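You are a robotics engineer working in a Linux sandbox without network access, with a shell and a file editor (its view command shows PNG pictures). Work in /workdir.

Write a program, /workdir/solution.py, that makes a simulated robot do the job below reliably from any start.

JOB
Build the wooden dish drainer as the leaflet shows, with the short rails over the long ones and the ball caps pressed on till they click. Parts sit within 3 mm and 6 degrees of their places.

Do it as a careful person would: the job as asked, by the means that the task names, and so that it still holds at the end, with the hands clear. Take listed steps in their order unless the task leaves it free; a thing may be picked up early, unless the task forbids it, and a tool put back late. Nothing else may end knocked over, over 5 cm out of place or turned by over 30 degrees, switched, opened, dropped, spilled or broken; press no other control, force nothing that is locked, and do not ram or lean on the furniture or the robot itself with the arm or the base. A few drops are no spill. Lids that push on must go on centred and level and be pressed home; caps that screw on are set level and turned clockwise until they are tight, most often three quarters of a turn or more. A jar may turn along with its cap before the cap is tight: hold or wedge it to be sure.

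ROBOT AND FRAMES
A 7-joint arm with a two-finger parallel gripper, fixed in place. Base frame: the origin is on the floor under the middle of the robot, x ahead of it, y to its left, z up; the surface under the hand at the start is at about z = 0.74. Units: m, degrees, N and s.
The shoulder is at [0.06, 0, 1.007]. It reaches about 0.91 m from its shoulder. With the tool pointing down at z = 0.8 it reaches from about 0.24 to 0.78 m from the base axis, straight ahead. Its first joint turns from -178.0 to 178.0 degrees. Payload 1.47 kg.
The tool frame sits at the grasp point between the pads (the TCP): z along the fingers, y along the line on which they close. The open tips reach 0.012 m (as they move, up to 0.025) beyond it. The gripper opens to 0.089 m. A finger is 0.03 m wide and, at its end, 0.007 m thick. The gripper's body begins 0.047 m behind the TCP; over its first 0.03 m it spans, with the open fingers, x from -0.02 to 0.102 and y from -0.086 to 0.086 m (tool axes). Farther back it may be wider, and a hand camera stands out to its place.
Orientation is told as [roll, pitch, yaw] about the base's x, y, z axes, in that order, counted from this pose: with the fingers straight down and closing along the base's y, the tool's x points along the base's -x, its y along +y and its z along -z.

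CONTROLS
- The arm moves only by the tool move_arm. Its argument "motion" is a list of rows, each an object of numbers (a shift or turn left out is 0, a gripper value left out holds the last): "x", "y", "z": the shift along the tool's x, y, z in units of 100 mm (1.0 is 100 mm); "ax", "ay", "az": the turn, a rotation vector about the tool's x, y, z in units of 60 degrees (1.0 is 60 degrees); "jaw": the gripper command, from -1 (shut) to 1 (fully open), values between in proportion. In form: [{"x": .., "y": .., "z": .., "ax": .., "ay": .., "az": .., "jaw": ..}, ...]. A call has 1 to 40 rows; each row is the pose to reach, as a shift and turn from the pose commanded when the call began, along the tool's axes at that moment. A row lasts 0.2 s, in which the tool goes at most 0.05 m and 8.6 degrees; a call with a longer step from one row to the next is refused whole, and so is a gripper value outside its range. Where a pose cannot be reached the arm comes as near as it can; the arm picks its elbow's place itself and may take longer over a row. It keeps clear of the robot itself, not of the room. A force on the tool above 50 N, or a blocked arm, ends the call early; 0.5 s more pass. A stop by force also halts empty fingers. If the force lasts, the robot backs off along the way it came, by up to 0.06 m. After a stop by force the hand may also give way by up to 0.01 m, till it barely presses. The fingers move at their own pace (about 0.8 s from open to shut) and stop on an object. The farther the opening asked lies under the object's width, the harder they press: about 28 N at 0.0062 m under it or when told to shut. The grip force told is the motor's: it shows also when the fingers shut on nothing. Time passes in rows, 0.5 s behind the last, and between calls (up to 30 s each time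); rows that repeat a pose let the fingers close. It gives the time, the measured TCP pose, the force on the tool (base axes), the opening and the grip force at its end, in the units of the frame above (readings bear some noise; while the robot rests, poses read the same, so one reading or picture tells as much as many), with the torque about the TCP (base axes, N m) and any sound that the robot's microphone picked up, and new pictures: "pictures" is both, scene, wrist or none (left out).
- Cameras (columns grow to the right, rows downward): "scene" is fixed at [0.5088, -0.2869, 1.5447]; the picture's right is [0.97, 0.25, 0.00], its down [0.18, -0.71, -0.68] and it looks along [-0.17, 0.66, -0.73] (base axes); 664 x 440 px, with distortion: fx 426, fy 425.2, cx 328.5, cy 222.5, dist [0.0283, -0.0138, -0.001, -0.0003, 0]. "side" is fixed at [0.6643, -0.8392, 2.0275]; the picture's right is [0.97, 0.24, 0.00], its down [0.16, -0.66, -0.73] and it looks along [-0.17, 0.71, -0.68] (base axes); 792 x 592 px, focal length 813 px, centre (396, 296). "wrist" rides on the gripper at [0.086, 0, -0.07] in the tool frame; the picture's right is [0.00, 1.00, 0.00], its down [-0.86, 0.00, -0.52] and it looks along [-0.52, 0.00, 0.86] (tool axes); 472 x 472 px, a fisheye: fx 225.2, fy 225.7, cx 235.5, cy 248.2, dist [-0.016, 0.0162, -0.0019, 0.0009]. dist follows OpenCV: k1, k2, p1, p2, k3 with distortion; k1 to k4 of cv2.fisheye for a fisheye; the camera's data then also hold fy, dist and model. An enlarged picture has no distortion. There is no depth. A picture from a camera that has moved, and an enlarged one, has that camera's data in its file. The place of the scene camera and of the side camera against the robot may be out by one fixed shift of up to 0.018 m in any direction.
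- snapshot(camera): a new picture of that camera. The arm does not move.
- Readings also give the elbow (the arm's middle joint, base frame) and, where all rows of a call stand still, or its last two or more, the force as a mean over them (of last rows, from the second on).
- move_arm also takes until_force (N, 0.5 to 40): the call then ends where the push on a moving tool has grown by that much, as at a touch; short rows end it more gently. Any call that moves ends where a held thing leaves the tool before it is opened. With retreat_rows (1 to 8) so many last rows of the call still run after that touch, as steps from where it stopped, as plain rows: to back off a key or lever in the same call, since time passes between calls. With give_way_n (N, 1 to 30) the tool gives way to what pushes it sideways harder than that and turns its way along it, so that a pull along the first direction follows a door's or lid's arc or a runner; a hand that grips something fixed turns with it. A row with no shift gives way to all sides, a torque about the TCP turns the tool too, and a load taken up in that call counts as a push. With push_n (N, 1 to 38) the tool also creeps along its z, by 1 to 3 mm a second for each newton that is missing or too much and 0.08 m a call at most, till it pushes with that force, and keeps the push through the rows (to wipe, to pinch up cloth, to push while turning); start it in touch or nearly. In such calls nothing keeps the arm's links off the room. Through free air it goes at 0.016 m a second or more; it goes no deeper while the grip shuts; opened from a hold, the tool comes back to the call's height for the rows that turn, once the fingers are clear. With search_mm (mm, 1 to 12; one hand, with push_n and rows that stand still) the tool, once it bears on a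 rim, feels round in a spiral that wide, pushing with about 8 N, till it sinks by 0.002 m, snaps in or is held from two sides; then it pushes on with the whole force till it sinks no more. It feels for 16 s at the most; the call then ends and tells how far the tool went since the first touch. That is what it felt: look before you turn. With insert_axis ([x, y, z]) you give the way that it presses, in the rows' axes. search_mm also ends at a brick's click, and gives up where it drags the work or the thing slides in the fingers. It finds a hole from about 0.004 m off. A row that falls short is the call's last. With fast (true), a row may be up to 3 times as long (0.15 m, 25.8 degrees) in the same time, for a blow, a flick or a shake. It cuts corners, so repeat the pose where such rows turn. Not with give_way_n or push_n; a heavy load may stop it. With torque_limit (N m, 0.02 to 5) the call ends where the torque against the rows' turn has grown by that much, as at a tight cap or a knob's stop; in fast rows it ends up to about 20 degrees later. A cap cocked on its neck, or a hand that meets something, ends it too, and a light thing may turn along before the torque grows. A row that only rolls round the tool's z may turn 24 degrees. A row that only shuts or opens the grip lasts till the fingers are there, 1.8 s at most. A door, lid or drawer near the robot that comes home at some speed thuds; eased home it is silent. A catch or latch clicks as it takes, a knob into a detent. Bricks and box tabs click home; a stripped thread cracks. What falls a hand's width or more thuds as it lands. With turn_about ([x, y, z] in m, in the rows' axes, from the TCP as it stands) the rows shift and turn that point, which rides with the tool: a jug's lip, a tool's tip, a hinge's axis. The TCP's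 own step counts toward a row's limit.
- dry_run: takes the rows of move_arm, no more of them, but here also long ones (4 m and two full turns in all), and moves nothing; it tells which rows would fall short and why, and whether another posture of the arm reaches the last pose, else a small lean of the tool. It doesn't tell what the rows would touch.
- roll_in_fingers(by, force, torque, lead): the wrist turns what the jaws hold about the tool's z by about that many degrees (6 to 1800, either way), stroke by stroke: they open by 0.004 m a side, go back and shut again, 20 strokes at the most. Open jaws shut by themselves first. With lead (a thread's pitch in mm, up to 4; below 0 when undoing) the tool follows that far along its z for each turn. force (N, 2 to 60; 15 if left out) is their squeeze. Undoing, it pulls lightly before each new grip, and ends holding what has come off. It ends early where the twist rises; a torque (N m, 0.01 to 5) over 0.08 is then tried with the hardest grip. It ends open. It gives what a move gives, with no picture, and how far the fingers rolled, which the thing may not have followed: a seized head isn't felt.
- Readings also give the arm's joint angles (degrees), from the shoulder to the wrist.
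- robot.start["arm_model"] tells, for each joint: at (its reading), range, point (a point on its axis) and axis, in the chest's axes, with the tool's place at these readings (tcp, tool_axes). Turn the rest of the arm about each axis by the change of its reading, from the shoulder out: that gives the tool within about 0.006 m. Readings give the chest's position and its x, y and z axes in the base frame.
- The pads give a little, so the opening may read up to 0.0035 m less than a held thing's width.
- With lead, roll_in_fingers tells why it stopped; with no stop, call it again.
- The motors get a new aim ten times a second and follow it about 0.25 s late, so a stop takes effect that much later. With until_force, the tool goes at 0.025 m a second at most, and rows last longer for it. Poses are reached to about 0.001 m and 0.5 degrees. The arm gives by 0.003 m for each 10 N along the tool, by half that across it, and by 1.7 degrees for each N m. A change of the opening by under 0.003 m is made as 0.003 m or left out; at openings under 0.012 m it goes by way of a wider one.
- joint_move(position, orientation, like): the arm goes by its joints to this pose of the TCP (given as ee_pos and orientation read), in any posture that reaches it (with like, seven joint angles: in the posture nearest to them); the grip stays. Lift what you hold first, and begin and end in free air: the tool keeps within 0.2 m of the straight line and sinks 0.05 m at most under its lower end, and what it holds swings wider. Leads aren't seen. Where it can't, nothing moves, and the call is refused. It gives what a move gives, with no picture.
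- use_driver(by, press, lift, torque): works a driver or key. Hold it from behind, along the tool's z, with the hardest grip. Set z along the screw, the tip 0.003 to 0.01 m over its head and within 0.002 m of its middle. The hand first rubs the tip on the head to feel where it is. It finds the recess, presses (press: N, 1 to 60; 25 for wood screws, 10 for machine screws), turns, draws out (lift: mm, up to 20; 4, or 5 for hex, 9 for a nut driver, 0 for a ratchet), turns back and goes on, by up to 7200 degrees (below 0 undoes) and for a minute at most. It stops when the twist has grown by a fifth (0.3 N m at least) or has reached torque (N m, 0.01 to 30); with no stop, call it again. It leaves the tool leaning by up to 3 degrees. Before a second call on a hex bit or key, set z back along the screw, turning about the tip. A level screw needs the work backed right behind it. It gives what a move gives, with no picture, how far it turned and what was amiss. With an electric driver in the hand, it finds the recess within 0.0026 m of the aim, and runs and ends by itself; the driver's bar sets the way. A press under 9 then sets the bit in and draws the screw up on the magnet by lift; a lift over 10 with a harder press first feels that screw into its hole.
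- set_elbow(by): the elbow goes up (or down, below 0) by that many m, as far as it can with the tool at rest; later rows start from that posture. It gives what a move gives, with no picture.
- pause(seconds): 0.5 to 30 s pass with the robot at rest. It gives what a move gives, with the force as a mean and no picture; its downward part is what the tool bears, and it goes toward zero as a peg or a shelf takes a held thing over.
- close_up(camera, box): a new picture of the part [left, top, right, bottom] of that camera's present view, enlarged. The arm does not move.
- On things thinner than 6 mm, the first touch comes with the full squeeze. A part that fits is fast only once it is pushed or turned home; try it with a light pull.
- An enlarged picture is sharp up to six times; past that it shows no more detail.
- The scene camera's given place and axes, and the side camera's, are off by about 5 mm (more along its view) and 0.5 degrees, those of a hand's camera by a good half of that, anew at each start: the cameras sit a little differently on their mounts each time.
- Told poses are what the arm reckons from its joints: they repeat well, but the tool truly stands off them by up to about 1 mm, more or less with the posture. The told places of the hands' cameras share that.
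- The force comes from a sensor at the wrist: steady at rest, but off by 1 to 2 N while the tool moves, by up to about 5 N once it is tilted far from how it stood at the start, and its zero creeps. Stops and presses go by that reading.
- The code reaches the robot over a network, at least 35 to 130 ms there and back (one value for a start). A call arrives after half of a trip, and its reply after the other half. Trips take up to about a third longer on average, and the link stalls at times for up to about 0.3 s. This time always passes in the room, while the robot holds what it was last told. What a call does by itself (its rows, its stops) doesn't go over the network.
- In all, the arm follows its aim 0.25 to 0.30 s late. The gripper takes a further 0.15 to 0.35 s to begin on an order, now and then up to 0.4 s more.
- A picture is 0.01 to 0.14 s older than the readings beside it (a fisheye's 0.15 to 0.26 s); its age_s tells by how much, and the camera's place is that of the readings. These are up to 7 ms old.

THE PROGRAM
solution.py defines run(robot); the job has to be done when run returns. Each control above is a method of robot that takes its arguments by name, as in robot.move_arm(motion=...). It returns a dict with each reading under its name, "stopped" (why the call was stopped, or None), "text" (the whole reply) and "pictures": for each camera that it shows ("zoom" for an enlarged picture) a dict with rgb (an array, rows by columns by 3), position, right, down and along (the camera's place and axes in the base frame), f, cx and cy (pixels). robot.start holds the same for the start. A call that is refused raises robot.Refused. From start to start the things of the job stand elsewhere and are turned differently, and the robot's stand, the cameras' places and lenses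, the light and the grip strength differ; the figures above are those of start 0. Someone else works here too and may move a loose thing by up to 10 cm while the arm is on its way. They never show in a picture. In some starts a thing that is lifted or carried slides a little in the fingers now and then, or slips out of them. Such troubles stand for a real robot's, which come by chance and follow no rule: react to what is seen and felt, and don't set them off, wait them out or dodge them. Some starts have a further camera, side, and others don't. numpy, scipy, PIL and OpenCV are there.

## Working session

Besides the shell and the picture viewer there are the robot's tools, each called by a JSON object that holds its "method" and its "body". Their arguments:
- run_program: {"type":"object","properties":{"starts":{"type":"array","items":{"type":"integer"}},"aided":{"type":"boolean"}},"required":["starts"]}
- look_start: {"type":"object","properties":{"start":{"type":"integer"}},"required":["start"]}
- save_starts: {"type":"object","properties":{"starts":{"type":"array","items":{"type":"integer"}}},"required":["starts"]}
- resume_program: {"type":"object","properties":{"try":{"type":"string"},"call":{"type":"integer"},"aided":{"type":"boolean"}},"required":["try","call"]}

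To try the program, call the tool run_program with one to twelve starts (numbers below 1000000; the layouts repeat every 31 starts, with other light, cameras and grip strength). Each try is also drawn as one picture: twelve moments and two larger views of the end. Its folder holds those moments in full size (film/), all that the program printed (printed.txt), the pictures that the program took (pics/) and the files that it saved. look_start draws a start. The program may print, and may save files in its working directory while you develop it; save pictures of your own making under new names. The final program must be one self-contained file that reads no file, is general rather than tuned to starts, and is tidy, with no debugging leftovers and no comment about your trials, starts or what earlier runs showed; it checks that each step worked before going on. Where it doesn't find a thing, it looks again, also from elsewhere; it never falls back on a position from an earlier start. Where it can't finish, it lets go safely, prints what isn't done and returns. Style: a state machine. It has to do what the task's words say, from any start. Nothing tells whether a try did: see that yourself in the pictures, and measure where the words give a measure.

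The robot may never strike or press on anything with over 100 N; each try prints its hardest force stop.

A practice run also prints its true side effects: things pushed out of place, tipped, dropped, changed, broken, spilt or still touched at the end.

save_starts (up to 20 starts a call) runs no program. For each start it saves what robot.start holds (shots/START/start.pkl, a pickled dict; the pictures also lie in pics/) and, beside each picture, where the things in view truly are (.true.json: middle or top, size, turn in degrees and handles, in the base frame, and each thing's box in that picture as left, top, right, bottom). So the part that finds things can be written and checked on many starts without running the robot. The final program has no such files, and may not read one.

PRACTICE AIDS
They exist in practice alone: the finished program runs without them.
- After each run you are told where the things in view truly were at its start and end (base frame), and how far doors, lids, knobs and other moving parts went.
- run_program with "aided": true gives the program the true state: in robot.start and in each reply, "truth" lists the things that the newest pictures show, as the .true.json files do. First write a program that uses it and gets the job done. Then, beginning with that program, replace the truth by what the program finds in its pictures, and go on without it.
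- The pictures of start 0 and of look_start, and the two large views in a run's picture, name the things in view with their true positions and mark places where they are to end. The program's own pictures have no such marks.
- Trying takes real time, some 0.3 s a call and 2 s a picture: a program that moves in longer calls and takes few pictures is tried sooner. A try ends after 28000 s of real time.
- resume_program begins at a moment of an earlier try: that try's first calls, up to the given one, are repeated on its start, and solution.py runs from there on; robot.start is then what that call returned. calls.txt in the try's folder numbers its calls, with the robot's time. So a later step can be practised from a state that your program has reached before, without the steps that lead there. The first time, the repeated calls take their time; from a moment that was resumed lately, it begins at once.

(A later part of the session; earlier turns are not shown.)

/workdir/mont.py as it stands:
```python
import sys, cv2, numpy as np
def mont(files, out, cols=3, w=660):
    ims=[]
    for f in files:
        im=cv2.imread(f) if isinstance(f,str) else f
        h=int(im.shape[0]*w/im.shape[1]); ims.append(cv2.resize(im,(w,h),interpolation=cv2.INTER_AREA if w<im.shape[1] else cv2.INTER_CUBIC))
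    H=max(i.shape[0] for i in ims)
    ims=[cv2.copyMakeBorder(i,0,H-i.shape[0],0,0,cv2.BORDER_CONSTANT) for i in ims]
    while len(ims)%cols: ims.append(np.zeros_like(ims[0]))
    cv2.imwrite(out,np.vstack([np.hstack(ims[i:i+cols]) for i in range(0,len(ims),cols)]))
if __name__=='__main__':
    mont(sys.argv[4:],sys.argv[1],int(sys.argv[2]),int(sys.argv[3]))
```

View /workdir/v/m1.png

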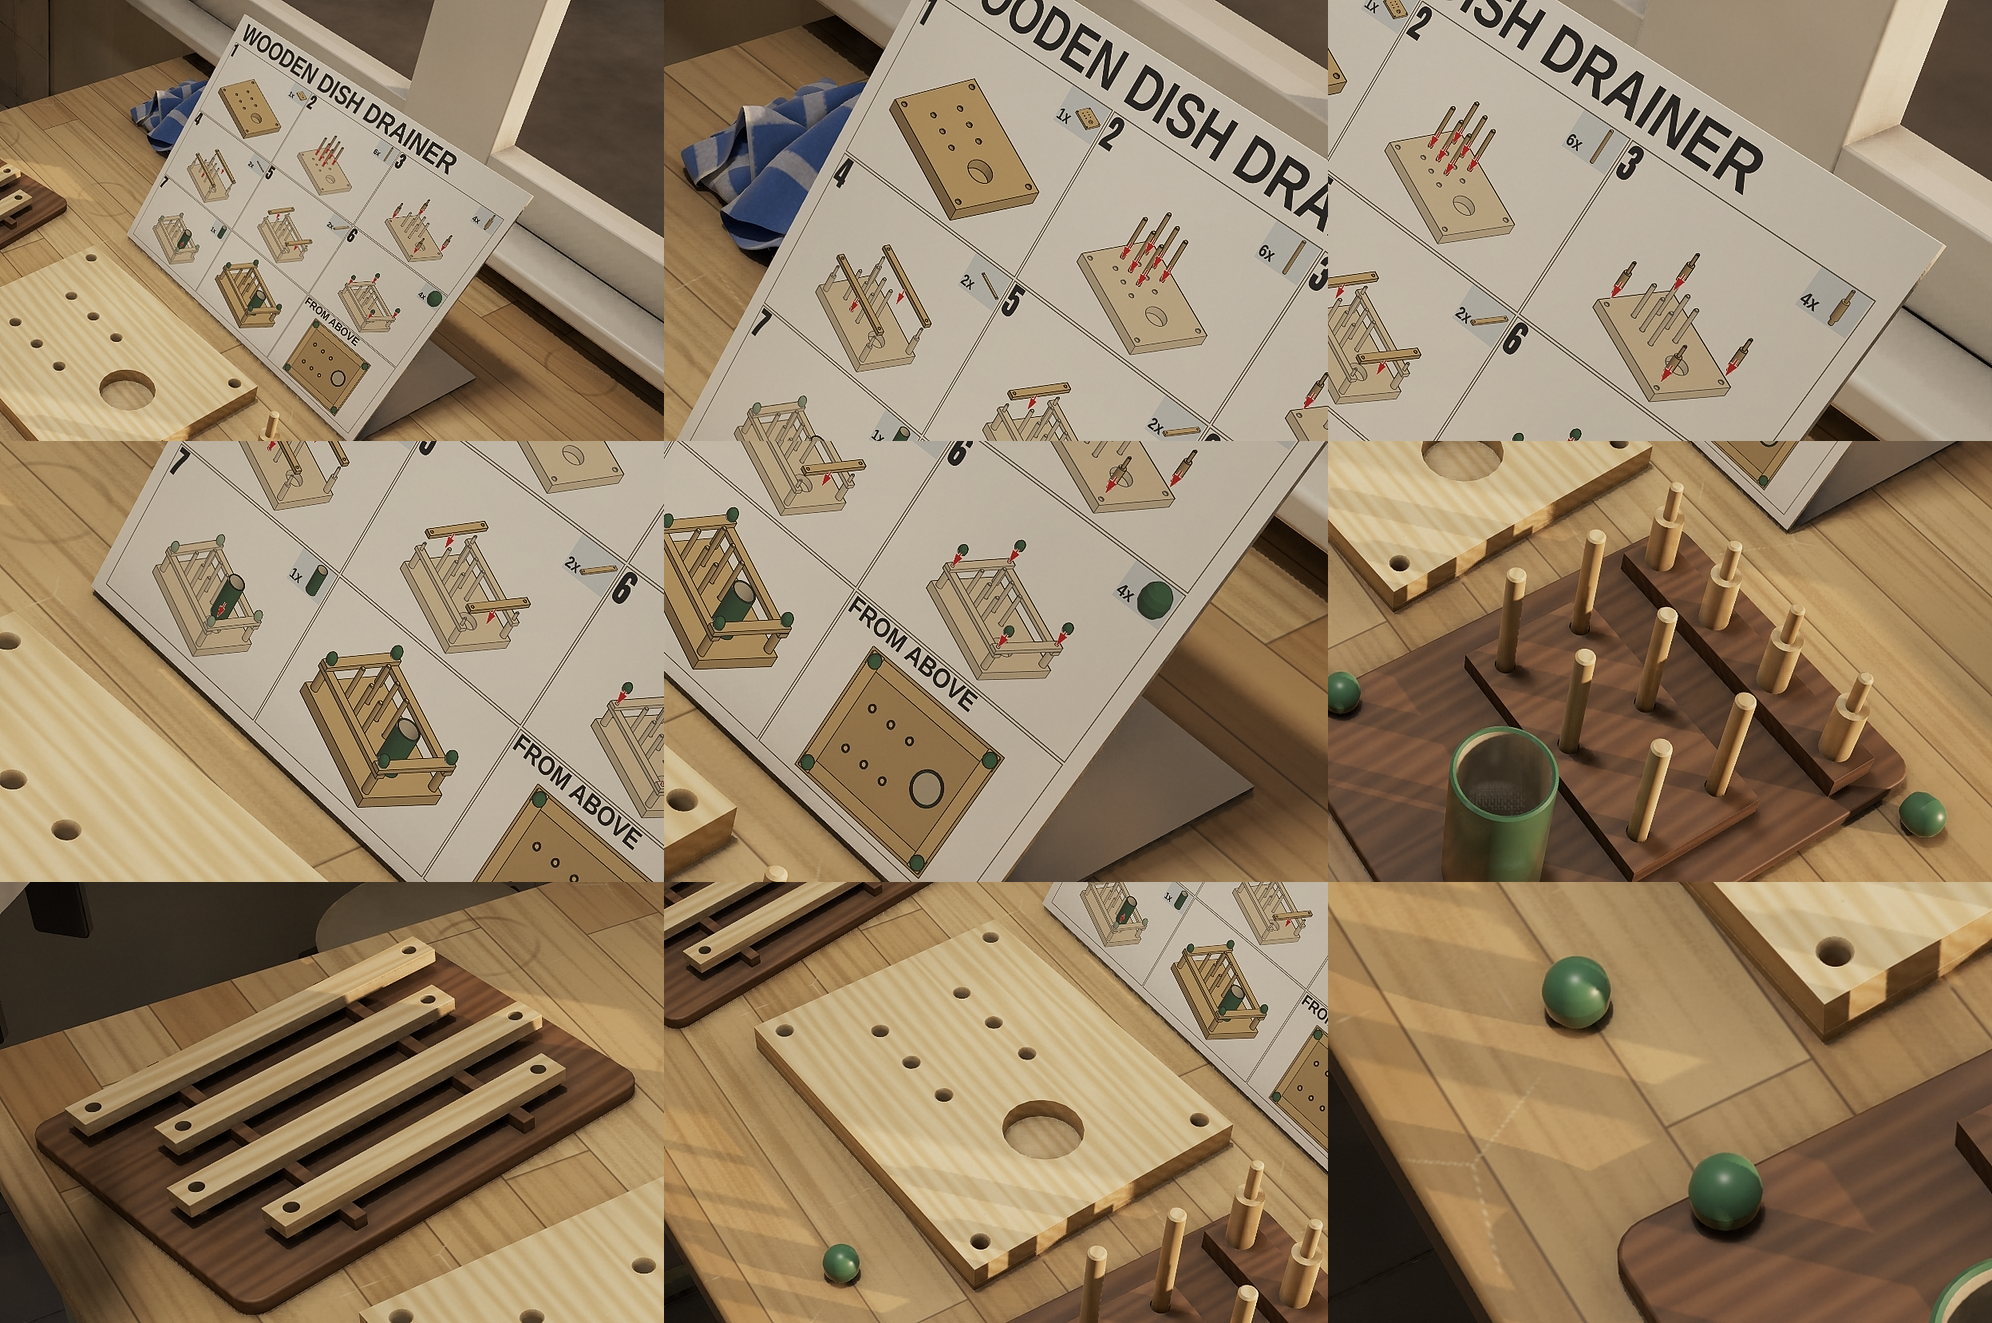

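```bash
cd /workdir; python3 -c "
import json,pickle,numpy as np
for s in range(12):
    t={}
    for c in ['scene','side','wrist']:
        try: d=json.load(open(f'shots/{s}/pics/000_{c}.true.json'))
        except: continue
        for th in d['things']: t[(th['name'],tuple(th['centre']))]=th
    st=pickle.load(open(f'shots/{s}/start.pkl','rb'))
    print('==',s,st['ee_pos'],st['orientation'],st['joint angles'],list(st['pictures']),st['pictures']['scene']['position'],st['pictures']['scene']['f'],st['pictures']['wrist']['f'],st['arm_model']['point'][0],st['chest position'])
    print('  ', '; '.join(f\"{k[0].split()[0][:5]}{k[0].split()[-1][:3]} {k[1]} {v['yaw']} r={np.hypot(k[1][0]-0.06,k[1][1]):.2f}\" for k,v in t.items() if 'peg' not in k[0] ))
    print('  ', set((k[0],tuple(v['size'])) for k,v in t.items()))
"
cat > solution.py <<'E'
import numpy as np, cv2
def run(robot):
    for b in [(500,279),(458,318),(433,369),(335,386)]:
        robot.close_up(camera='scene', box=[b[0]-40,b[1]-30,b[0]+46,b[1]+32])
E
```

```text
== 0 [-0.0029, 0.4726, 0.9862] [-0.1, -0.1, 0.0] [97.7, 0.7, 0.0, 112.9, -0.1, 66.5, -82.3] ['scene', 'wrist', 'side'] [ 0.5088 -0.2869  1.5447] 426.0 225.2 [0.06, 0.0, 0.0] [0.0001, -0.0, 1.007]
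   drillboa (0.341, 0.489, 0.752) -40.0 r=0.56; cornepos (0.55, 0.369, 0.8) -45.0 r=0.61; cornepos (0.591, 0.328, 0.8) -45.0 r=0.62; cornepos (0.632, 0.287, 0.8) -45.0 r=0.64; cornepos (0.673, 0.246, 0.8) -45.0 r=0.66; longrai (-0.01, 0.739, 0.767) 59.0 r=0.74; shortrai (0.038, 0.71, 0.767) 59.0 r=0.71; longrai (0.086, 0.681, 0.767) 59.0 r=0.68; shortrai (0.134, 0.652, 0.767) 59.0 r=0.66; cutlepot (0.482, 0.121, 0.807) 156.0 r=0.44
   {('drilled drainer board', (0.3, 0.24, 0.024)), ('short rail', (0.232, 0.024, 0.01)), ('long rail', (0.292, 0.024, 0.01)), ('plate peg', (0.012, 0.012, 0.11)), ('corner post', (0.02, 0.02, 0.093)), ('cutlery pot', (0.059, 0.059, 0.11))}
== 1 [0.4705, -0.2105, 1.0399] [0.0, 0.0, 0.0] [-26.8, -3.5, -0.3, 108.8, 0.0, 74.7, 152.9] ['scene', 'wrist', 'side'] [0.0728 0.4102 1.6543] 495.4 225.2 [0.06, 0.0, 0.0] [-0.0001, -0.0001, 1.007]
   drillboa (0.413, 0.015, 0.752) -90.0 r=0.35; cornepos (0.55, -0.228, 0.8) -90.0 r=0.54; cornepos (0.55, -0.286, 0.8) -90.0 r=0.57; cornepos (0.55, -0.344, 0.8) -90.0 r=0.60; cornepos (0.55, -0.402, 0.8) -90.0 r=0.63; longrai (0.448, 0.392, 0.767) 3.0 r=0.55; shortrai (0.451, 0.336, 0.767) 3.0 r=0.52; longrai (0.454, 0.28, 0.767) 3.0 r=0.48; shortrai (0.456, 0.224, 0.767) 3.0 r=0.45; cutlepot (0.315, -0.346, 0.807) -175.0 r=0.43
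   {('drilled drainer board', (0.3, 0.24, 0.024)), ('short rail', (0.232, 0.024, 0.01)), ('long rail', (0.292, 0.024, 0.01)), ('plate peg', (0.012, 0.012, 0.11)), ('corner post', (0.02, 0.02, 0.093)), ('cutlery pot', (0.059, 0.059, 0.11))}
== 2 [0.3711, 0.1323, 1.0927] [0.0, 0.0, 0.0] [70.1, -34.3, -33.3, 121.1, -18.1, 88.7, -138.0] ['scene', 'wrist', 'side'] [ 0.1794 -0.6377  1.5111] 429.6 225.2 [0.06, 0.0, 0.0] [-0.0001, -0.0001, 1.0071]
   drillboa (0.526, 0.03, 0.752) -93.0 r=0.47; cornepos (0.6, -0.178, 0.8) -90.0 r=0.57; cornepos (0.6, -0.236, 0.8) -90.0 r=0.59; cornepos (0.6, -0.294, 0.8) -90.0 r=0.61; cornepos (0.6, -0.352, 0.8) -90.0 r=0.64; longrai (0.467, 0.478, 0.767) 4.0 r=0.63; shortrai (0.472, 0.422, 0.767) 4.0 r=0.59; longrai (0.476, 0.367, 0.767) 4.0 r=0.55; shortrai (0.481, 0.311, 0.767) 4.0 r=0.52; cutlepot (0.369, -0.3, 0.807) 162.0 r=0.43
   {('drilled drainer board', (0.3, 0.24, 0.024)), ('short rail', (0.232, 0.024, 0.01)), ('long rail', (0.292, 0.024, 0.01)), ('plate peg', (0.012, 0.012, 0.11)), ('corner post', (0.02, 0.02, 0.093)), ('cutlery pot', (0.059, 0.059, 0.11))}
== 3 [0.3891, -0.0451, 1.0875] [0.0, 0.0, 0.0] [-81.9, -50.8, 45.0, 121.0, 33.6, 98.3, 135.8] ['scene', 'wrist', 'side'] [-0.1624  0.6677  1.5798] 391.4 225.2 [0.06, 0.0, 0.0] [-0.0001, 0.0001, 1.007]
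   drillboa (0.47, 0.407, 0.752) -35.0 r=0.58; cornepos (0.692, 0.298, 0.8) -45.0 r=0.70; cornepos (0.733, 0.257, 0.8) -45.0 r=0.72; cornepos (0.774, 0.216, 0.8) -45.0 r=0.75; cornepos (0.815, 0.175, 0.8) -45.0 r=0.78; longrai (0.148, 0.663, 0.767) 39.0 r=0.67; shortrai (0.184, 0.62, 0.767) 39.0 r=0.63; longrai (0.219, 0.576, 0.767) 39.0 r=0.60; shortrai (0.254, 0.532, 0.767) 39.0 r=0.57; cutlepot (0.633, 0.032, 0.807) -45.0 r=0.57
   {('drilled drainer board', (0.3, 0.24, 0.024)), ('short rail', (0.232, 0.024, 0.01)), ('long rail', (0.292, 0.024, 0.01)), ('plate peg', (0.012, 0.012, 0.11)), ('corner post', (0.02, 0.02, 0.093)), ('cutlery pot', (0.059, 0.059, 0.11))}
== 4 [0.3671, 0.1516, 1.0453] [0.0, 0.0, 0.0] [61.1, -30.8, -27.2, 129.1, -13.8, 79.1, -140.1] ['scene', 'wrist', 'side'] [ 0.473  -0.6103  1.567 ] 389.2 225.2 [0.06, 0.0, 0.0] [-0.0, 0.0001, 1.0069]
   drillboa (0.437, 0.092, 0.752) -86.0 r=0.39; cornepos (0.55, -0.128, 0.8) -90.0 r=0.51; cornepos (0.55, -0.186, 0.8) -90.0 r=0.52; cornepos (0.55, -0.244, 0.8) -90.0 r=0.55; cornepos (0.55, -0.302, 0.8) -90.0 r=0.58; longrai (0.434, 0.522, 0.767) -9.0 r=0.64; shortrai (0.426, 0.466, 0.767) -9.0 r=0.59; longrai (0.417, 0.411, 0.767) -9.0 r=0.54; shortrai (0.408, 0.356, 0.767) -9.0 r=0.50; cutlepot (0.343, -0.219, 0.807) -54.0 r=0.36
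   {('drilled drainer board', (0.3, 0.24, 0.024)), ('short rail', (0.232, 0.024, 0.01)), ('long rail', (0.292, 0.024, 0.01)), ('plate peg', (0.012, 0.012, 0.11)), ('corner post', (0.02, 0.02, 0.093)), ('cutlery pot', (0.059, 0.059, 0.11))}
== 5 [0.3888, 0.3655, 1.083] [0.0, 0.0, 0.0] [46.8, 2.7, 1.3, 94.7, -0.1, 82.6, -131.9] ['scene', 'wrist', 'side'] [-0.3549  0.5755  1.4458] 506.2 225.2 [0.06, 0.0, 0.0] [-0.0001, -0.0, 1.0069]
   drillboa (0.423, 0.454, 0.752) -48.0 r=0.58; cornepos (0.656, 0.334, 0.8) -45.0 r=0.68; cornepos (0.697, 0.293, 0.8) -45.0 r=0.70; cornepos (0.738, 0.252, 0.8) -45.0 r=0.72; cornepos (0.779, 0.211, 0.8) -45.0 r=0.75; longrai (0.125, 0.752, 0.767) 43.0 r=0.75; shortrai (0.163, 0.712, 0.767) 43.0 r=0.72; longrai (0.201, 0.671, 0.767) 43.0 r=0.69; shortrai (0.24, 0.63, 0.767) 43.0 r=0.66; cutlepot (0.584, 0.085, 0.807) 114.0 r=0.53
   {('drilled drainer board', (0.3, 0.24, 0.024)), ('short rail', (0.232, 0.024, 0.01)), ('long rail', (0.292, 0.024, 0.01)), ('plate peg', (0.012, 0.012, 0.11)), ('corner post', (0.02, 0.02, 0.093)), ('cutlery pot', (0.059, 0.059, 0.11))}
== 6 [0.4895, -0.005, 1.0664] [0.0, 0.0, 0.0] [86.5, -37.2, -64.9, 109.0, -33.2, 89.0, -152.4] ['scene', 'wrist', 'side'] [ 0.7688 -0.1696  1.6257] 376.6 225.2 [0.06, 0.0, 0.0] [-0.0, -0.0001, 1.0071]
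   drillboa (0.421, 0.444, 0.752) -43.0 r=0.57; cornepos (0.656, 0.334, 0.8) -45.0 r=0.68; cornepos (0.697, 0.293, 0.8) -45.0 r=0.70; cornepos (0.738, 0.252, 0.8) -45.0 r=0.72; cornepos (0.779, 0.211, 0.8) -45.0 r=0.75; longrai (0.122, 0.734, 0.767) 36.0 r=0.74; shortrai (0.155, 0.689, 0.767) 36.0 r=0.70; longrai (0.188, 0.644, 0.767) 36.0 r=0.66; shortrai (0.221, 0.598, 0.767) 36.0 r=0.62; cutlepot (0.578, 0.08, 0.807) -171.0 r=0.52
   {('drilled drainer board', (0.3, 0.24, 0.024)), ('short rail', (0.232, 0.024, 0.01)), ('long rail', (0.292, 0.024, 0.01)), ('plate peg', (0.012, 0.012, 0.11)), ('corner post', (0.02, 0.02, 0.093)), ('cutlery pot', (0.059, 0.059, 0.11))}
== 7 [0.4529, 0.0961, 0.9884] [-0.1, 0.0, 0.0] [93.8, -40.3, -64.4, 124.8, -36.6, 78.1, -135.3] ['scene', 'wrist', 'side'] [ 0.8552 -0.1289  1.5509] 409.6 225.2 [0.06, 0.0, 0.0] [-0.0, 0.0, 1.007]
   drillboa (0.474, 0.413, 0.752) -49.0 r=0.58; cornepos (0.692, 0.298, 0.8) -45.0 r=0.70; cornepos (0.733, 0.257, 0.8) -45.0 r=0.72; cornepos (0.774, 0.216, 0.8) -45.0 r=0.75; cornepos (0.815, 0.175, 0.8) -45.0 r=0.78; longrai (0.17, 0.682, 0.767) 41.0 r=0.69; shortrai (0.207, 0.64, 0.767) 41.0 r=0.66; longrai (0.243, 0.597, 0.767) 41.0 r=0.62; shortrai (0.28, 0.555, 0.767) 41.0 r=0.60; cutlepot (0.633, 0.032, 0.807) -45.0 r=0.57
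   {('drilled drainer board', (0.3, 0.24, 0.024)), ('short rail', (0.232, 0.024, 0.01)), ('long rail', (0.292, 0.024, 0.01)), ('plate peg', (0.012, 0.012, 0.11)), ('corner post', (0.02, 0.02, 0.093)), ('cutlery pot', (0.059, 0.059, 0.11))}
== 8 [0.4394, 0.3034, 1.0362] [0.0, 0.0, 0.0] [36.4, 1.3, 2.3, 104.0, -0.1, 74.7, -141.3] ['scene', 'wrist', 'side'] [-0.37    0.5856  1.5116] 421.6 225.2 [0.06, 0.0, 0.0] [0.0001, 0.0, 1.007]
   drillboa (0.38, 0.508, 0.752) -38.0 r=0.60; cornepos (0.585, 0.404, 0.8) -45.0 r=0.66; cornepos (0.626, 0.363, 0.8) -45.0 r=0.67; cornepos (0.668, 0.322, 0.8) -45.0 r=0.69; cornepos (0.709, 0.281, 0.8) -45.0 r=0.71; longrai (0.041, 0.748, 0.767) 46.0 r=0.75; shortrai (0.081, 0.709, 0.767) 46.0 r=0.71; longrai (0.121, 0.669, 0.767) 46.0 r=0.67; shortrai (0.161, 0.63, 0.767) 46.0 r=0.64; cutlepot (0.543, 0.164, 0.807) -77.0 r=0.51
   {('drilled drainer board', (0.3, 0.24, 0.024)), ('short rail', (0.232, 0.024, 0.01)), ('long rail', (0.292, 0.024, 0.01)), ('plate peg', (0.012, 0.012, 0.11)), ('corner post', (0.02, 0.02, 0.093)), ('cutlery pot', (0.059, 0.059, 0.11))}
== 9 [0.4204, 0.329, 1.0334] [0.0, 0.0, 0.0] [40.6, 1.8, 1.8, 103.9, -0.1, 74.3, -137.5] ['scene', 'wrist', 'side'] [-0.3802  0.3006  1.4298] 559.9 225.2 [0.06, 0.0, 0.0] [-0.0002, -0.0001, 1.0073]
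   drillboa (0.32, 0.48, 0.752) -51.0 r=0.55; cornepos (0.585, 0.404, 0.8) -45.0 r=0.66; cornepos (0.626, 0.363, 0.8) -45.0 r=0.67; cornepos (0.668, 0.322, 0.8) -45.0 r=0.69; cornepos (0.709, 0.281, 0.8) -45.0 r=0.71; longrai (0.051, 0.762, 0.767) 42.0 r=0.76; shortrai (0.088, 0.721, 0.767) 42.0 r=0.72; longrai (0.125, 0.679, 0.767) 42.0 r=0.68; shortrai (0.162, 0.637, 0.767) 42.0 r=0.65; cutlepot (0.528, 0.181, 0.807) 105.0 r=0.50
   {('drilled drainer board', (0.3, 0.24, 0.024)), ('short rail', (0.232, 0.024, 0.01)), ('long rail', (0.292, 0.024, 0.01)), ('plate peg', (0.012, 0.012, 0.11)), ('corner post', (0.02, 0.02, 0.093)), ('cutlery pot', (0.059, 0.059, 0.11))}
== 10 [0.3714, 0.1331, 1.0926] [0.0, 0.0, 0.0] [69.2, -33.9, -32.8, 121.1, -17.5, 88.5, -138.4] ['scene', 'wrist', 'side'] [ 0.0379 -0.5357  1.4531] 472.5 225.2 [0.06, 0.0, 0.0] [0.0001, -0.0001, 1.0068]
   drillboa (0.531, 0.138, 0.752) -98.0 r=0.49; cornepos (0.6, -0.078, 0.8) -90.0 r=0.55; cornepos (0.6, -0.136, 0.8) -90.0 r=0.56; cornepos (0.6, -0.194, 0.8) -90.0 r=0.57; cornepos (0.6, -0.252, 0.8) -90.0 r=0.60; longrai (0.505, 0.591, 0.767) -11.0 r=0.74; shortrai (0.494, 0.536, 0.767) -11.0 r=0.69; longrai (0.484, 0.481, 0.767) -11.0 r=0.64; shortrai (0.473, 0.426, 0.767) -11.0 r=0.59; cutlepot (0.37, -0.225, 0.807) -90.0 r=0.38
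   {('drilled drainer board', (0.3, 0.24, 0.024)), ('short rail', (0.232, 0.024, 0.01)), ('long rail', (0.292, 0.024, 0.01)), ('plate peg', (0.012, 0.012, 0.11)), ('corner post', (0.02, 0.02, 0.093)), ('cutlery pot', (0.059, 0.059, 0.11))}
== 11 [0.317, -0.416, 1.0472] [0.0, 0.0, 0.0] [-57.9, 1.8, -0.4, 101.7, 0.0, 76.5, 121.7] ['scene', 'wrist', 'side'] [-0.099   0.6763  1.7718] 588.6 225.2 [0.06, 0.0, 0.0] [-0.0, -0.0, 1.007]
   drillboa (0.51, -0.05, 0.752) -90.0 r=0.45; cornepos (0.6, -0.278, 0.8) -90.0 r=0.61; cornepos (0.6, -0.336, 0.8) -90.0 r=0.64; cornepos (0.6, -0.394, 0.8) -90.0 r=0.67; cornepos (0.6, -0.452, 0.8) -90.0 r=0.70; longrai (0.488, 0.346, 0.767) -1.0 r=0.55; shortrai (0.487, 0.29, 0.767) -1.0 r=0.52; longrai (0.486, 0.234, 0.767) -1.0 r=0.49; shortrai (0.485, 0.178, 0.767) -1.0 r=0.46; cutlepot (0.359, -0.393, 0.807) 150.0 r=0.49
   {('drilled drainer board', (0.3, 0.24, 0.024)), ('short rail', (0.232, 0.024, 0.01)), ('long rail', (0.292, 0.024, 0.01)), ('plate peg', (0.012, 0.012, 0.11)), ('corner post', (0.02, 0.02, 0.093)), ('cutlery pot', (0.059, 0.059, 0.11))}
```

{"method": "run_program", "body": {"starts": [10], "aided": true}}

```text
start 10: the program ran to its end; ended at 0 s after 4 calls; force stops 0; side effects: none; picture: runs/003_start10/film.png
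truly, at the start (base frame, m): drilled drainer board middle [0.531, 0.138, 0.752], turned -98.0 degrees; plate peg middle [0.46, -0.095, 0.807], turned -90.0 degrees; plate peg middle [0.46, -0.165, 0.807], turned -90.0 degrees; plate peg middle [0.46, -0.235, 0.807], turned -90.0 degrees; plate peg middle [0.52, -0.095, 0.807], turned -90.0 degrees; plate peg middle [0.52, -0.165, 0.807], turned -90.0 degrees; plate peg middle [0.52, -0.235, 0.807], turned -90.0 degrees; corner post middle [0.6, -0.078, 0.8], turned -90.0 degrees; corner post middle [0.6, -0.136, 0.8], turned -90.0 degrees; corner post middle [0.6, -0.194, 0.8], turned -90.0 degrees; corner post middle [0.6, -0.252, 0.8], turned -90.0 degrees; long rail middle [0.505, 0.591, 0.767], turned -11.0 degrees; short rail middle [0.494, 0.536, 0.767], turned -11.0 degrees; long rail middle [0.484, 0.481, 0.767], turned -11.0 degrees; short rail middle [0.473, 0.426, 0.767], turned -11.0 degrees; cutlery pot middle [0.37, -0.225, 0.807], turned -90.0 degrees
truly, at the end (base frame, m): drilled drainer board middle [0.531, 0.138, 0.752], turned -98.0 degrees; plate peg middle [0.46, -0.095, 0.807], turned -90.0 degrees; plate peg middle [0.46, -0.165, 0.807], turned -90.0 degrees; plate peg middle [0.46, -0.235, 0.807], turned -90.0 degrees; plate peg middle [0.52, -0.095, 0.807], turned -90.0 degrees; plate peg middle [0.52, -0.165, 0.807], turned -90.0 degrees; plate peg middle [0.52, -0.235, 0.807], turned -90.0 degrees; corner post middle [0.6, -0.078, 0.8], turned -90.0 degrees; corner post middle [0.6, -0.136, 0.8], turned -90.0 degrees; corner post middle [0.6, -0.194, 0.8], turned -90.0 degrees; corner post middle [0.6, -0.252, 0.8], turned -90.0 degrees; long rail middle [0.505, 0.591, 0.767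], turned -11.0 degrees; short rail middle [0.494, 0.536, 0.767], turned -11.0 degrees; long rail middle [0.484, 0.481, 0.767], turned -11.0 degrees; short rail middle [0.473, 0.426, 0.767], turned -11.0 degrees; cutlery pot middle [0.37, -0.225, 0.807], turned -90.0 degrees
```

```bash
cd /workdir/runs/003_start10/pics; python3 ../../../mont.py ../../../v/m1.png 2 664 $(ls *zoom*.png)
```

```text
(no output)
```

View /workdir/v/m1.png

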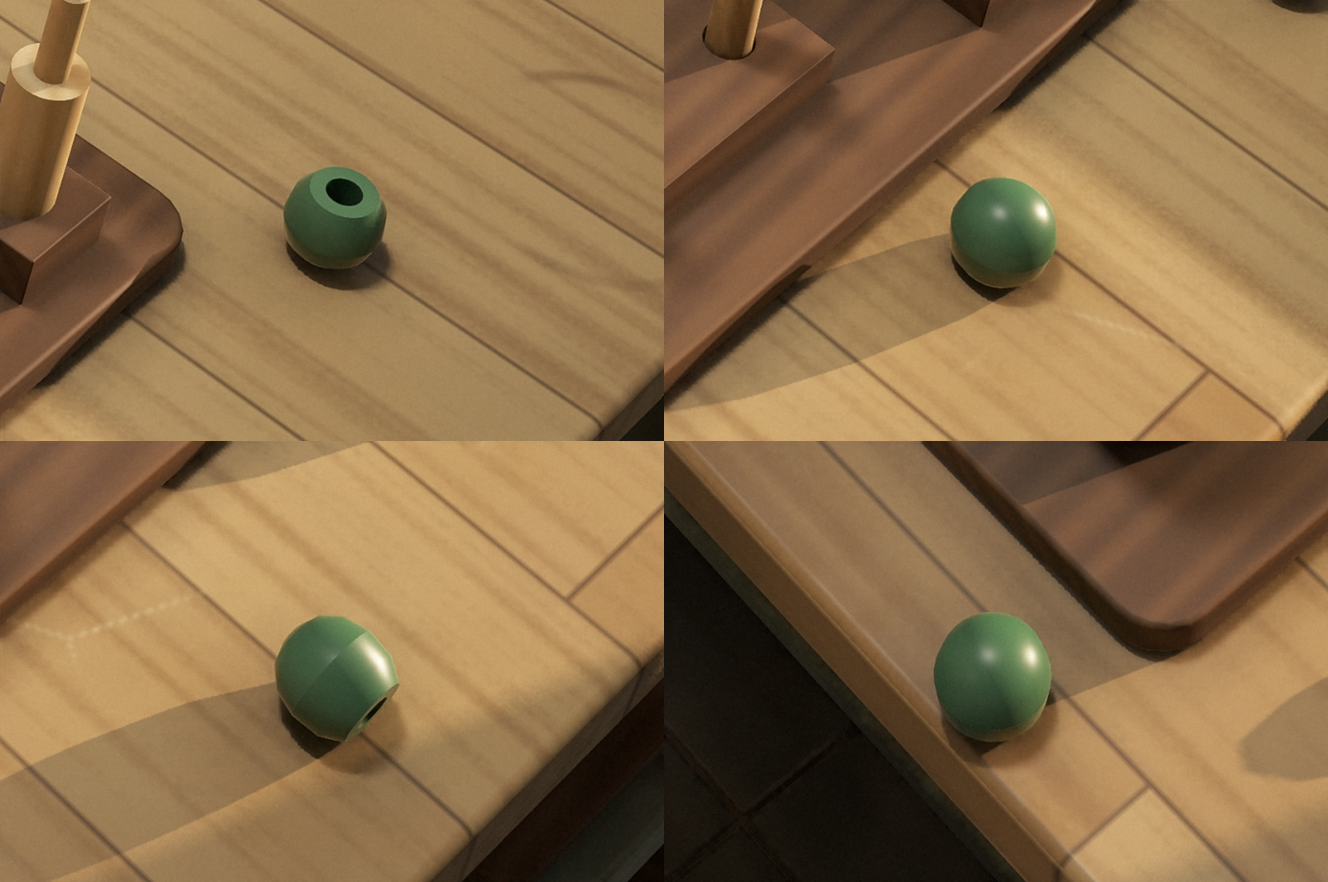

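View /workdir/runs/003_start10/film.png

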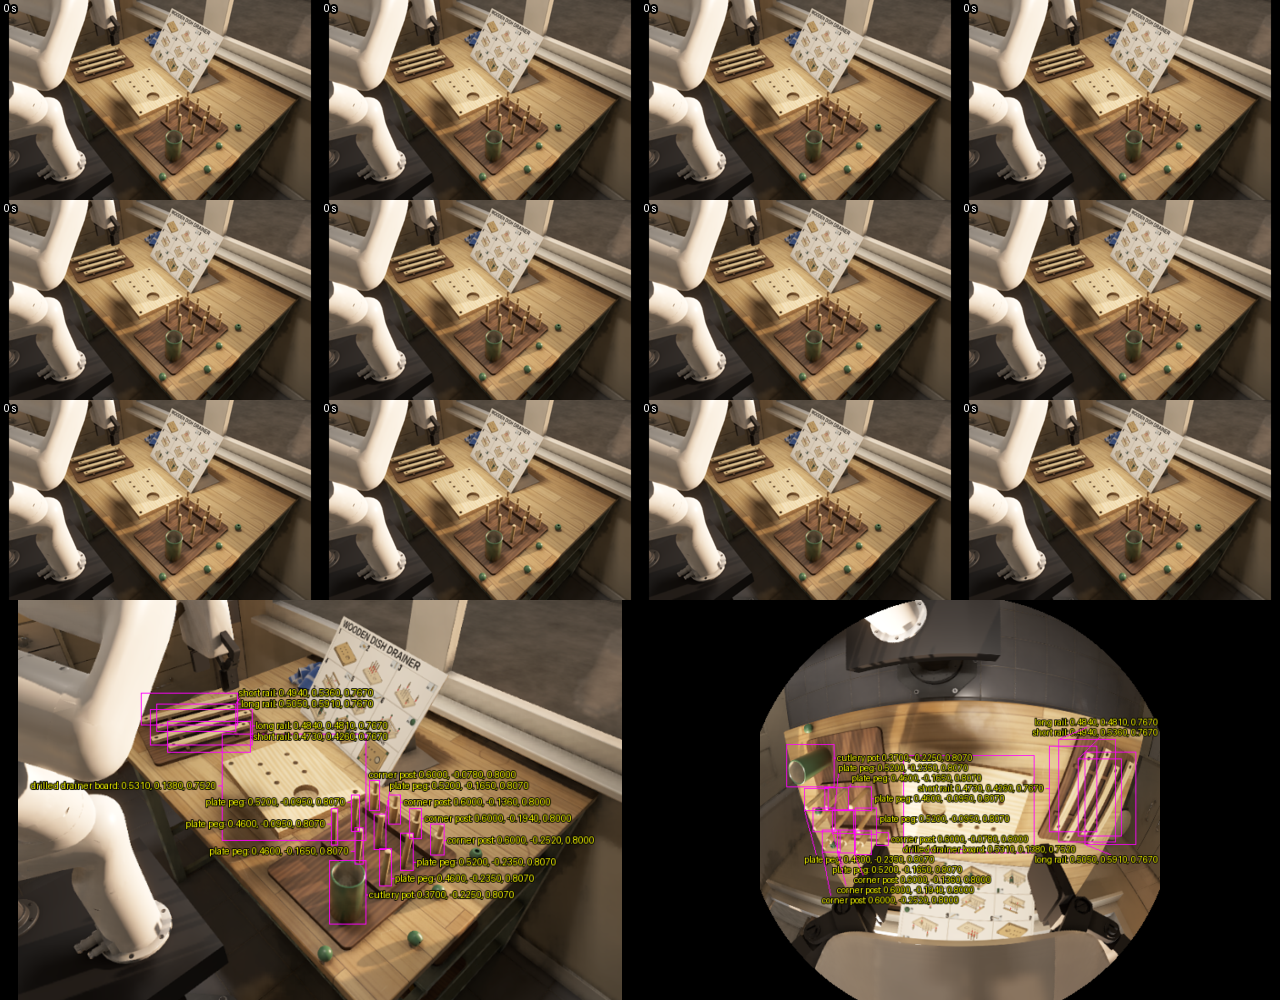

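```bash
mkdir -p /workdir/dev && cd /workdir
cat > dev/base.py <<'E'
import numpy as np, cv2, pickle
from scipy.spatial.transform import Rotation as Rot
R0=np.diag([-1.,1,-1])
def rot_of(o): return Rot.from_euler('xyz',o,degrees=True).as_matrix()@R0
def euler_of(R): return Rot.from_matrix(R@R0).as_euler('xyz',degrees=True)
def down(h,tilt=0):
    return Rot.from_euler('z',h+180,degrees=True).as_matrix()@R0@Rot.from_euler('y',tilt,degrees=True).as_matrix()
def project(c,P):
    P=np.atleast_2d(P)-c['position']
    X=np.stack([P@c['right'],P@c['down'],P@c['along']],1)
    fy=c.get('fy',c['f'])
    if c.get('model')=='fisheye':
        r=np.hypot(X[:,0],X[:,1])+1e-12; t=np.arctan2(r,X[:,2]); k=c['dist']
        d=t*(1+k[0]*t**2+k[1]*t**4+k[2]*t**6+k[3]*t**8); x,y=X[:,0]/r*d,X[:,1]/r*d
    else:
        x,y=X[:,0]/X[:,2],X[:,1]/X[:,2]
        if c.get('model')=='radial':
            k1,k2,p1,p2,k3=c['dist']; r2=x*x+y*y; s=1+k1*r2+k2*r2**2+k3*r2**3
            x,y=x*s+2*p1*x*y+p2*(r2+2*x*x),y*s+p1*(r2+2*y*y)+2*p2*x*y
    return np.stack([c['f']*x+c['cx'],fy*y+c['cy']],1)
class Arm:
    def __init__(s,robot):
        s.r=robot; s.last=robot.start; s.log=[]; s.wr=robot.start['pictures'].get('wrist'); s.jaw=1
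    @property
    def p(s): return np.array(s.last['ee_pos'])
    @property
    def R(s): return rot_of(s.last['orientation'])
    def keep(s,r,tag=''):
        if 'ee_pos' in r: s.last=r
        if 'wrist' in r.get('pictures',{}): s.wr=r['pictures']['wrist']
        s.log.append((tag,dict(r),dict(p=s.p,R=s.R)))
        return r
    def go(s,p,R=None,jaw=None,step=0.03,**kw):
        R=s.R if R is None else R
        d=s.R.T@(np.array(p)-s.p); w=Rot.from_matrix(s.R.T@R).as_rotvec(degrees=True)
        n=int(max(1,np.ceil(np.linalg.norm(d)/step),np.ceil(np.linalg.norm(w)/8)))
        if jaw is not None: s.jaw=jaw
        rows=[dict(zip(['x','y','z','ax','ay','az'],map(float,np.r_[d*10,w/60]*(i+1)/n)),jaw=s.jaw) for i in range(n)]
        r=s.keep(s.r.move_arm(motion=rows,**kw),'go')
        print('go',np.round(p,4),'->',r['ee_pos'],r['orientation'],r['wrist_force'],r['finger_gap'],r['stopped'],r['joint angles'],r['time_s'])
        return r
    def jm(s,p,h,tilt=0):
        az=np.degrees(np.arctan2(p[1],p[0]-.06)); j7=(az-h+180)%360-180
        r=s.keep(s.r.joint_move(position=[float(v) for v in p],orientation=[float(v) for v in euler_of(down(h,tilt))],like=[az,0,0,105,0,75,j7]),'jm')
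        print('jm',p,r['ee_pos'],r['orientation'],r['joint angles'],r['time_s'])
    def snap(s,cam='wrist',tag=''):
        return s.keep(s.r.snapshot(camera=cam),tag)['pictures'][cam]
    def zoom(s,box,cam='wrist',tag=''):
        return s.keep(s.r.close_up(camera=cam,box=[int(v) for v in box]),tag)['pictures']['zoom']
    def save(s):
        pickle.dump(s.log,open('log.pkl','wb'))
E
cat > dev/e1.py <<'E'
def run(robot):
    a=Arm(robot)
    T={}
    for t in robot.start['truth']: print(t) if 'board' in t['name'] else None; T.setdefault(t['name'],[]).append(t)
    b=np.array(T['drilled drainer board'][0]['centre'])
    az=np.degrees(np.arctan2(b[1],b[0]-.06))
    a.jm([b[0],b[1],1.0],az)
    print(a.last['text'])
    for h,z in [(0,1.0),(90,.96),(160,.96),(-90,.96),(0,.92)]:
        a.jm([b[0],b[1],z],az+h)
        a.keep(robot.pause(seconds=.5))
        w=a.snap(tag='board')
        u=project(w,b)[0]
        z=a.zoom([u[0]-150,u[1]-150,u[0]+150,u[1]+150],tag='boardz')
        print({k:(v.shape if k=='rgb' else v) for k,v in z.items()},{k:(v.shape if k=='rgb' else v) for k,v in w.items()},a.log[-1][1].keys(),a.log[-2][1].keys())
    b=np.mean([t['centre'] for t in T['plate peg']],0)
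    az=np.degrees(np.arctan2(b[1],b[0]-.06))
    a.go([a.p[0],a.p[1],1.0])
    a.jm([b[0],b[1],1.0],az)
    w=a.snap(tag='pegs'); u=project(w,b)[0]
    a.zoom([u[0]-120,u[1]-120,u[0]+120,u[1]+120],tag='pegz')
    for j in (1,0,-.6,-1):
        a.go(a.p,jaw=j)
        print(a.last['text'])
        a.snap(tag='jaw')
        for cam in ('scene','side'):
            u=project(robot.start['pictures'][cam],a.p+[0,0,.07])[0]
            k=65 if cam=='scene' else 70
            a.zoom([u[0]-k*1.4,u[1]-k,u[0]+k*1.4,u[1]+k],cam,tag='jawz')
    a.save()
E
cat dev/base.py dev/e1.py > solution.py
```

```text
(no output)
```

{"method": "run_program", "body": {"starts": [1], "aided": true}}

```text
start 1: the program crashed; ended at 28 s after 28 calls; force stops 0; side effects: none; picture: runs/004_start1/film.png
truly, at the start (base frame, m): drilled drainer board middle [0.413, 0.015, 0.752], turned -90.0 degrees; plate peg middle [0.41, -0.245, 0.807], turned -90.0 degrees; plate peg middle [0.41, -0.315, 0.807], turned -90.0 degrees; plate peg middle [0.41, -0.385, 0.807], turned -90.0 degrees; plate peg middle [0.47, -0.245, 0.807], turned -90.0 degrees; plate peg middle [0.47, -0.315, 0.807], turned -90.0 degrees; plate peg middle [0.47, -0.385, 0.807], turned -90.0 degrees; corner post middle [0.55, -0.228, 0.8], turned -90.0 degrees; corner post middle [0.55, -0.286, 0.8], turned -90.0 degrees; corner post middle [0.55, -0.344, 0.8], turned -90.0 degrees; corner post middle [0.55, -0.402, 0.8], turned -90.0 degrees; long rail middle [0.448, 0.392, 0.767], turned 3.0 degrees; short rail middle [0.451, 0.336, 0.767], turned 3.0 degrees; long rail middle [0.454, 0.28, 0.767], turned 3.0 degrees; short rail middle [0.456, 0.224, 0.767], turned 3.0 degrees; cutlery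 pot middle [0.315, -0.346, 0.807], turned -175.0 degrees
truly, at the end (base frame, m): drilled drainer board middle [0.413, 0.015, 0.752], turned -90.0 degrees; plate peg middle [0.41, -0.245, 0.807], turned -90.0 degrees; plate peg middle [0.41, -0.315, 0.807], turned -90.0 degrees; plate peg middle [0.41, -0.385, 0.807], turned -90.0 degrees; plate peg middle [0.47, -0.245, 0.807], turned -90.0 degrees; plate peg middle [0.47, -0.315, 0.807], turned -90.0 degrees; plate peg middle [0.47, -0.385, 0.807], turned -90.0 degrees; corner post middle [0.55, -0.228, 0.8], turned -90.0 degrees; corner post middle [0.55, -0.286, 0.8], turned -90.0 degrees; corner post middle [0.55, -0.344, 0.8], turned -90.0 degrees; corner post middle [0.55, -0.402, 0.8], turned -90.0 degrees; long rail middle [0.448, 0.392, 0.767], turned 3.0 degrees; short rail middle [0.451, 0.336, 0.767], turned 3.0 degrees; long rail middle [0.454, 0.28, 0.767], turned 3.0 degrees; short rail middle [0.456, 0.224, 0.767], turned 3.0 degrees; cutlery pot middle [0.315, -0.346, 0.807], turned -175.0 degrees
0.9901]), 'right': array([ 0.0413, -0.9992, -0.0019]), 'down': array([-0.8558, -0.0364,  0.5161]), 'along': array([-0.5157, -0.0197, -0.8565]), 'f': 203.2, 'cx': 234.6, 'cy': 326.0, 'age_s': 0.226, 'rgb': (472, 472, 3)} {'position': array([0.4994, 0.0187, 0.9901]), 'right': array([ 0.0414, -0.9992, -0.0019]), 'down': array([-0.8558, -0.0364,  0.5161]), 'along': array([-0.5157, -0.0197, -0.8565]), 'f': 225.2, 'cx': 235.5, 'cy': 248.2, 'fy': 225.7, 'dist': array([-0.016 ,  0.0162, -0.0019,  0.0009]), 'model': 'fisheye', 'age_s': 0.233, 'rgb': (472, 472, 3)} dict_keys(['stopped', 'text', '0.90 times; it has an f, cx and cy of its own', 'truth', 'pictures']) dict_keys(['stopped', 'text', 'taken', 'truth',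 'pictures'])
go [0.4129 0.0152 1.    ] -> [0.4125, 0.015, 0.9998] [-0.1, 0.1, -177.7] [0.5, -0.2, -0.4] 0.0889 None [2.1, -24.0, 0.2, 134.8, 0.2, 69.1, -0.1] 23.5
jm [np.float64(0.43999999999999995), np.float64(-0.315), 1.0] [0.4401, -0.3136, 1.0007] [0.1, -0.1, 140.4] [-31.7, 3.4, -8.0, 107.4, 0.4, 69.3, -0.2] 25.9
go [ 0.4401 -0.3136  1.0007] -> [0.44, -0.315, 0.9996] [0.0, -0.1, 140.3] [0.2, 0.0, 0.0] 0.0889 None [-31.8, 3.6, -8.1, 107.4, 0.5, 69.2, -0.4] 27.6
time_s: 27.6
ee_pos: [0.44, -0.315, 0.9996]
orientation: [0.0, -0.1, 140.3]
wrist_force: [0.2, 0.0, 0.0]
mean force: [0.06, -0.11, -0.13]
wrist_torque: [-0.01, 0.03, -0.02]
finger_gap: 0.0889
finger_force: 0.0
joint angles: [-31.8, 3.6, -8.1, 107.4, 0.5, 69.2, -0.4]
elbow: [0.1161, -0.043, 1.296]
joints allow a turn about the tool's z of: [170.0, -170.0]
chest position: [-0.0001, -0.0001, 1.007]
chest axes: [[1.0, 0.0, 0.0], [0.0, 1.0, 0.0], [0.0, 0.0, 1.0]]
Traceback (most recent call last):
  File "solution.py", line 80, in run
    a.zoom([u[0]-k*1.4,u[1]-k,u[0]+k*1.4,u[1]+k],cam,tag='jawz')
    ~~~~~~^^^^^^^^^^^^^^^^^^^^^^^^^^^^^^^^^^^^^^^^^^^^^^^^^^^^^^
  File "solution.py", line 49, in zoom
    return s.keep(s.r.close_up(camera=cam,box=[int(v) for v in box]),tag)['pictures']['zoom']
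                  ~~~~~~~~~~~~^^^^^^^^^^^^^^^^^^^^^^^^^^^^^^^^^^^^^^
Refused: -51 is not a number from 0 to 440
```

```bash
cd /workdir/runs/004_start1; cut -c1-250 printed.txt | head -40; ls pics | grep png | tr '\n' ' '; cd pics; python3 ../../../mont.py ../../../v/m1.png 4 472 $(ls *.png | tail -n +4 | head -12)
```

```text
{'name': 'drilled drainer board', 'centre': [0.413, 0.015, 0.752], 'size': [0.3, 0.24, 0.024], 'yaw': -90.0, 'tilt': 0, 'foot_top_z': [0.74, 0.764]}
jm [np.float64(0.413), np.float64(0.015), 1.0] [0.4128, 0.0152, 0.9999] [0.2, -0.1, -177.4] [2.8, -23.7, -0.2, 134.6, -0.3, 69.3, 0.1] 3.8
time_s: 3.8
ee_pos: [0.4128, 0.0152, 0.9999]
orientation: [0.2, -0.1, -177.4]
wrist_force: [0.1, 0.1, -0.1]
wrist_torque: [-0.01, 0.02, -0.01]
finger_gap: 0.0889
finger_force: 0.1
joint angles: [2.8, -23.7, -0.2, 134.6, -0.3, 69.3, 0.1]
elbow: [-0.0101, -0.0039, 1.2959]
chest position: [-0.0001, -0.0001, 1.007]
chest axes: [[1.0, 0.0, 0.0], [0.0, 1.0, 0.0], [0.0, 0.0, 1.0]]
jm [np.float64(0.413), np.float64(0.015), 1.0] [0.413, 0.015, 0.9999] [0.2, -0.2, -177.5] [2.8, -23.7, -0.2, 134.5, -0.3, 69.3, 0.2] 4.5
{'position': array([0.4996, 0.019 , 1.0701]), 'right': array([ 0.0443, -0.9991,  0.0028]), 'down': array([-0.8541, -0.0365,  0.5189]), 'along': array([-0.5183, -0.0255, -0.8549]), 'f': 110.1, 'cx': 235.8, 'cy': 235.8, 'age_s': 0.237, 'rgb': (472, 472
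jm [np.float64(0.413), np.float64(0.015), 0.96] [0.413, 0.0147, 0.9601] [0.0, 0.1, -87.7] [31.3, -24.8, -26.2, 139.7, -11.8, 63.3, -79.7] 8.1
{'position': array([0.4097, 0.1011, 1.0302]), 'right': array([9.993e-01, 3.900e-02, 5.000e-04]), 'down': array([ 0.0331, -0.8561,  0.5158]), 'along': array([ 0.0206, -0.5154, -0.8567]), 'f': 110.1, 'cx': 235.8, 'cy': 235.8, 'age_s': 0.233, 'rgb': (47
jm [np.float64(0.413), np.float64(0.015), 0.96] [0.4129, 0.0148, 0.96] [0.1, 0.1, -17.8] [35.7, -25.7, -30.0, 139.6, -13.9, 63.8, -147.8] 11.4
{'position': array([0.3311, 0.0409, 1.03  ]), 'right': array([0.3032, 0.9529, 0.0014]), 'down': array([ 0.8157, -0.2604,  0.5166]), 'along': array([ 0.4927, -0.1554, -0.8562]), 'f': 110.1, 'cx': 235.8, 'cy': 235.8, 'age_s': 0.243, 'rgb': (472, 472, 3
jm [np.float64(0.413), np.float64(0.015), 0.96] [0.413, 0.0152, 0.9599] [0.0, 0.1, 92.5] [-31.3, -25.9, 30.5, 139.6, 14.2, 63.8, 77.7] 17.7
{'position': array([ 0.417 , -0.0704,  1.0301]), 'right': array([-9.99e-01, -4.54e-02, -8.00e-04]), 'down': array([-0.0393,  0.856 ,  0.5156]), 'along': array([-0.0227,  0.515 , -0.8569]), 'f': 110.1, 'cx': 235.8, 'cy': 235.8, 'age_s': 0.247, 'rgb': 
jm [np.float64(0.413), np.float64(0.015), 0.92] [0.4129, 0.015, 0.9197] [-0.1, 0.0, -177.5] [2.2, -19.2, 0.1, 144.5, 0.2, 54.8, -0.2] 21.1
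{'position': array([0.4994, 0.0187, 0.9901]), 'right': array([ 0.0413, -0.9992, -0.0019]), 'down': array([-0.8558, -0.0364,  0.5161]), 'along': array([-0.5157, -0.0197, -0.8565]), 'f': 203.2, 'cx': 234.6, 'cy': 326.0, 'age_s': 0.226, 'rgb': (472, 472
go [0.4129 0.0152 1.    ] -> [0.4125, 0.015, 0.9998] [-0.1, 0.1, -177.7] [0.5, -0.2, -0.4] 0.0889 None [2.1, -24.0, 0.2, 134.8, 0.2, 69.1, -0.1] 23.5
jm [np.float64(0.43999999999999995), np.float64(-0.315), 1.0] [0.4401, -0.3136, 1.0007] [0.1, -0.1, 140.4] [-31.7, 3.4, -8.0, 107.4, 0.4, 69.3, -0.2] 25.9
go [ 0.4401 -0.3136  1.0007] -> [0.44, -0.315, 0.9996] [0.0, -0.1, 140.3] [0.2, 0.0, 0.0] 0.0889 None [-31.8, 3.6, -8.1, 107.4, 0.5, 69.2, -0.4] 27.6
time_s: 27.6
ee_pos: [0.44, -0.315, 0.9996]
orientation: [0.0, -0.1, 140.3]
wrist_force: [0.2, 0.0, 0.0]
mean force: [0.06, -0.11, -0.13]
wrist_torque: [-0.01, 0.03, -0.02]
finger_gap: 0.0889
finger_force: 0.0
joint angles: [-31.8, 3.6, -8.1, 107.4, 0.5, 69.2, -0.4]
elbow: [0.1161, -0.043, 1.296]
joints allow a turn about the tool's z of: [170.0, -170.0]
chest position: [-0.0001, -0.0001, 1.007]
chest axes: [[1.0, 0.0, 0.0], [0.0, 1.0, 0.0], [0.0, 0.0, 1.0]]
Traceback (most recent call last):
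000_scene.png 000_side.png 000_wrist.png 005_wrist.png 006_zoom.png 009_wrist.png 010_zoom.png 014_wrist.png 015_zoom.png 019_wrist.png 020_zoom.png 023_wrist.png 024_zoom.png 028_wrist.png 029_zoom.png 031_wrist.png 
```

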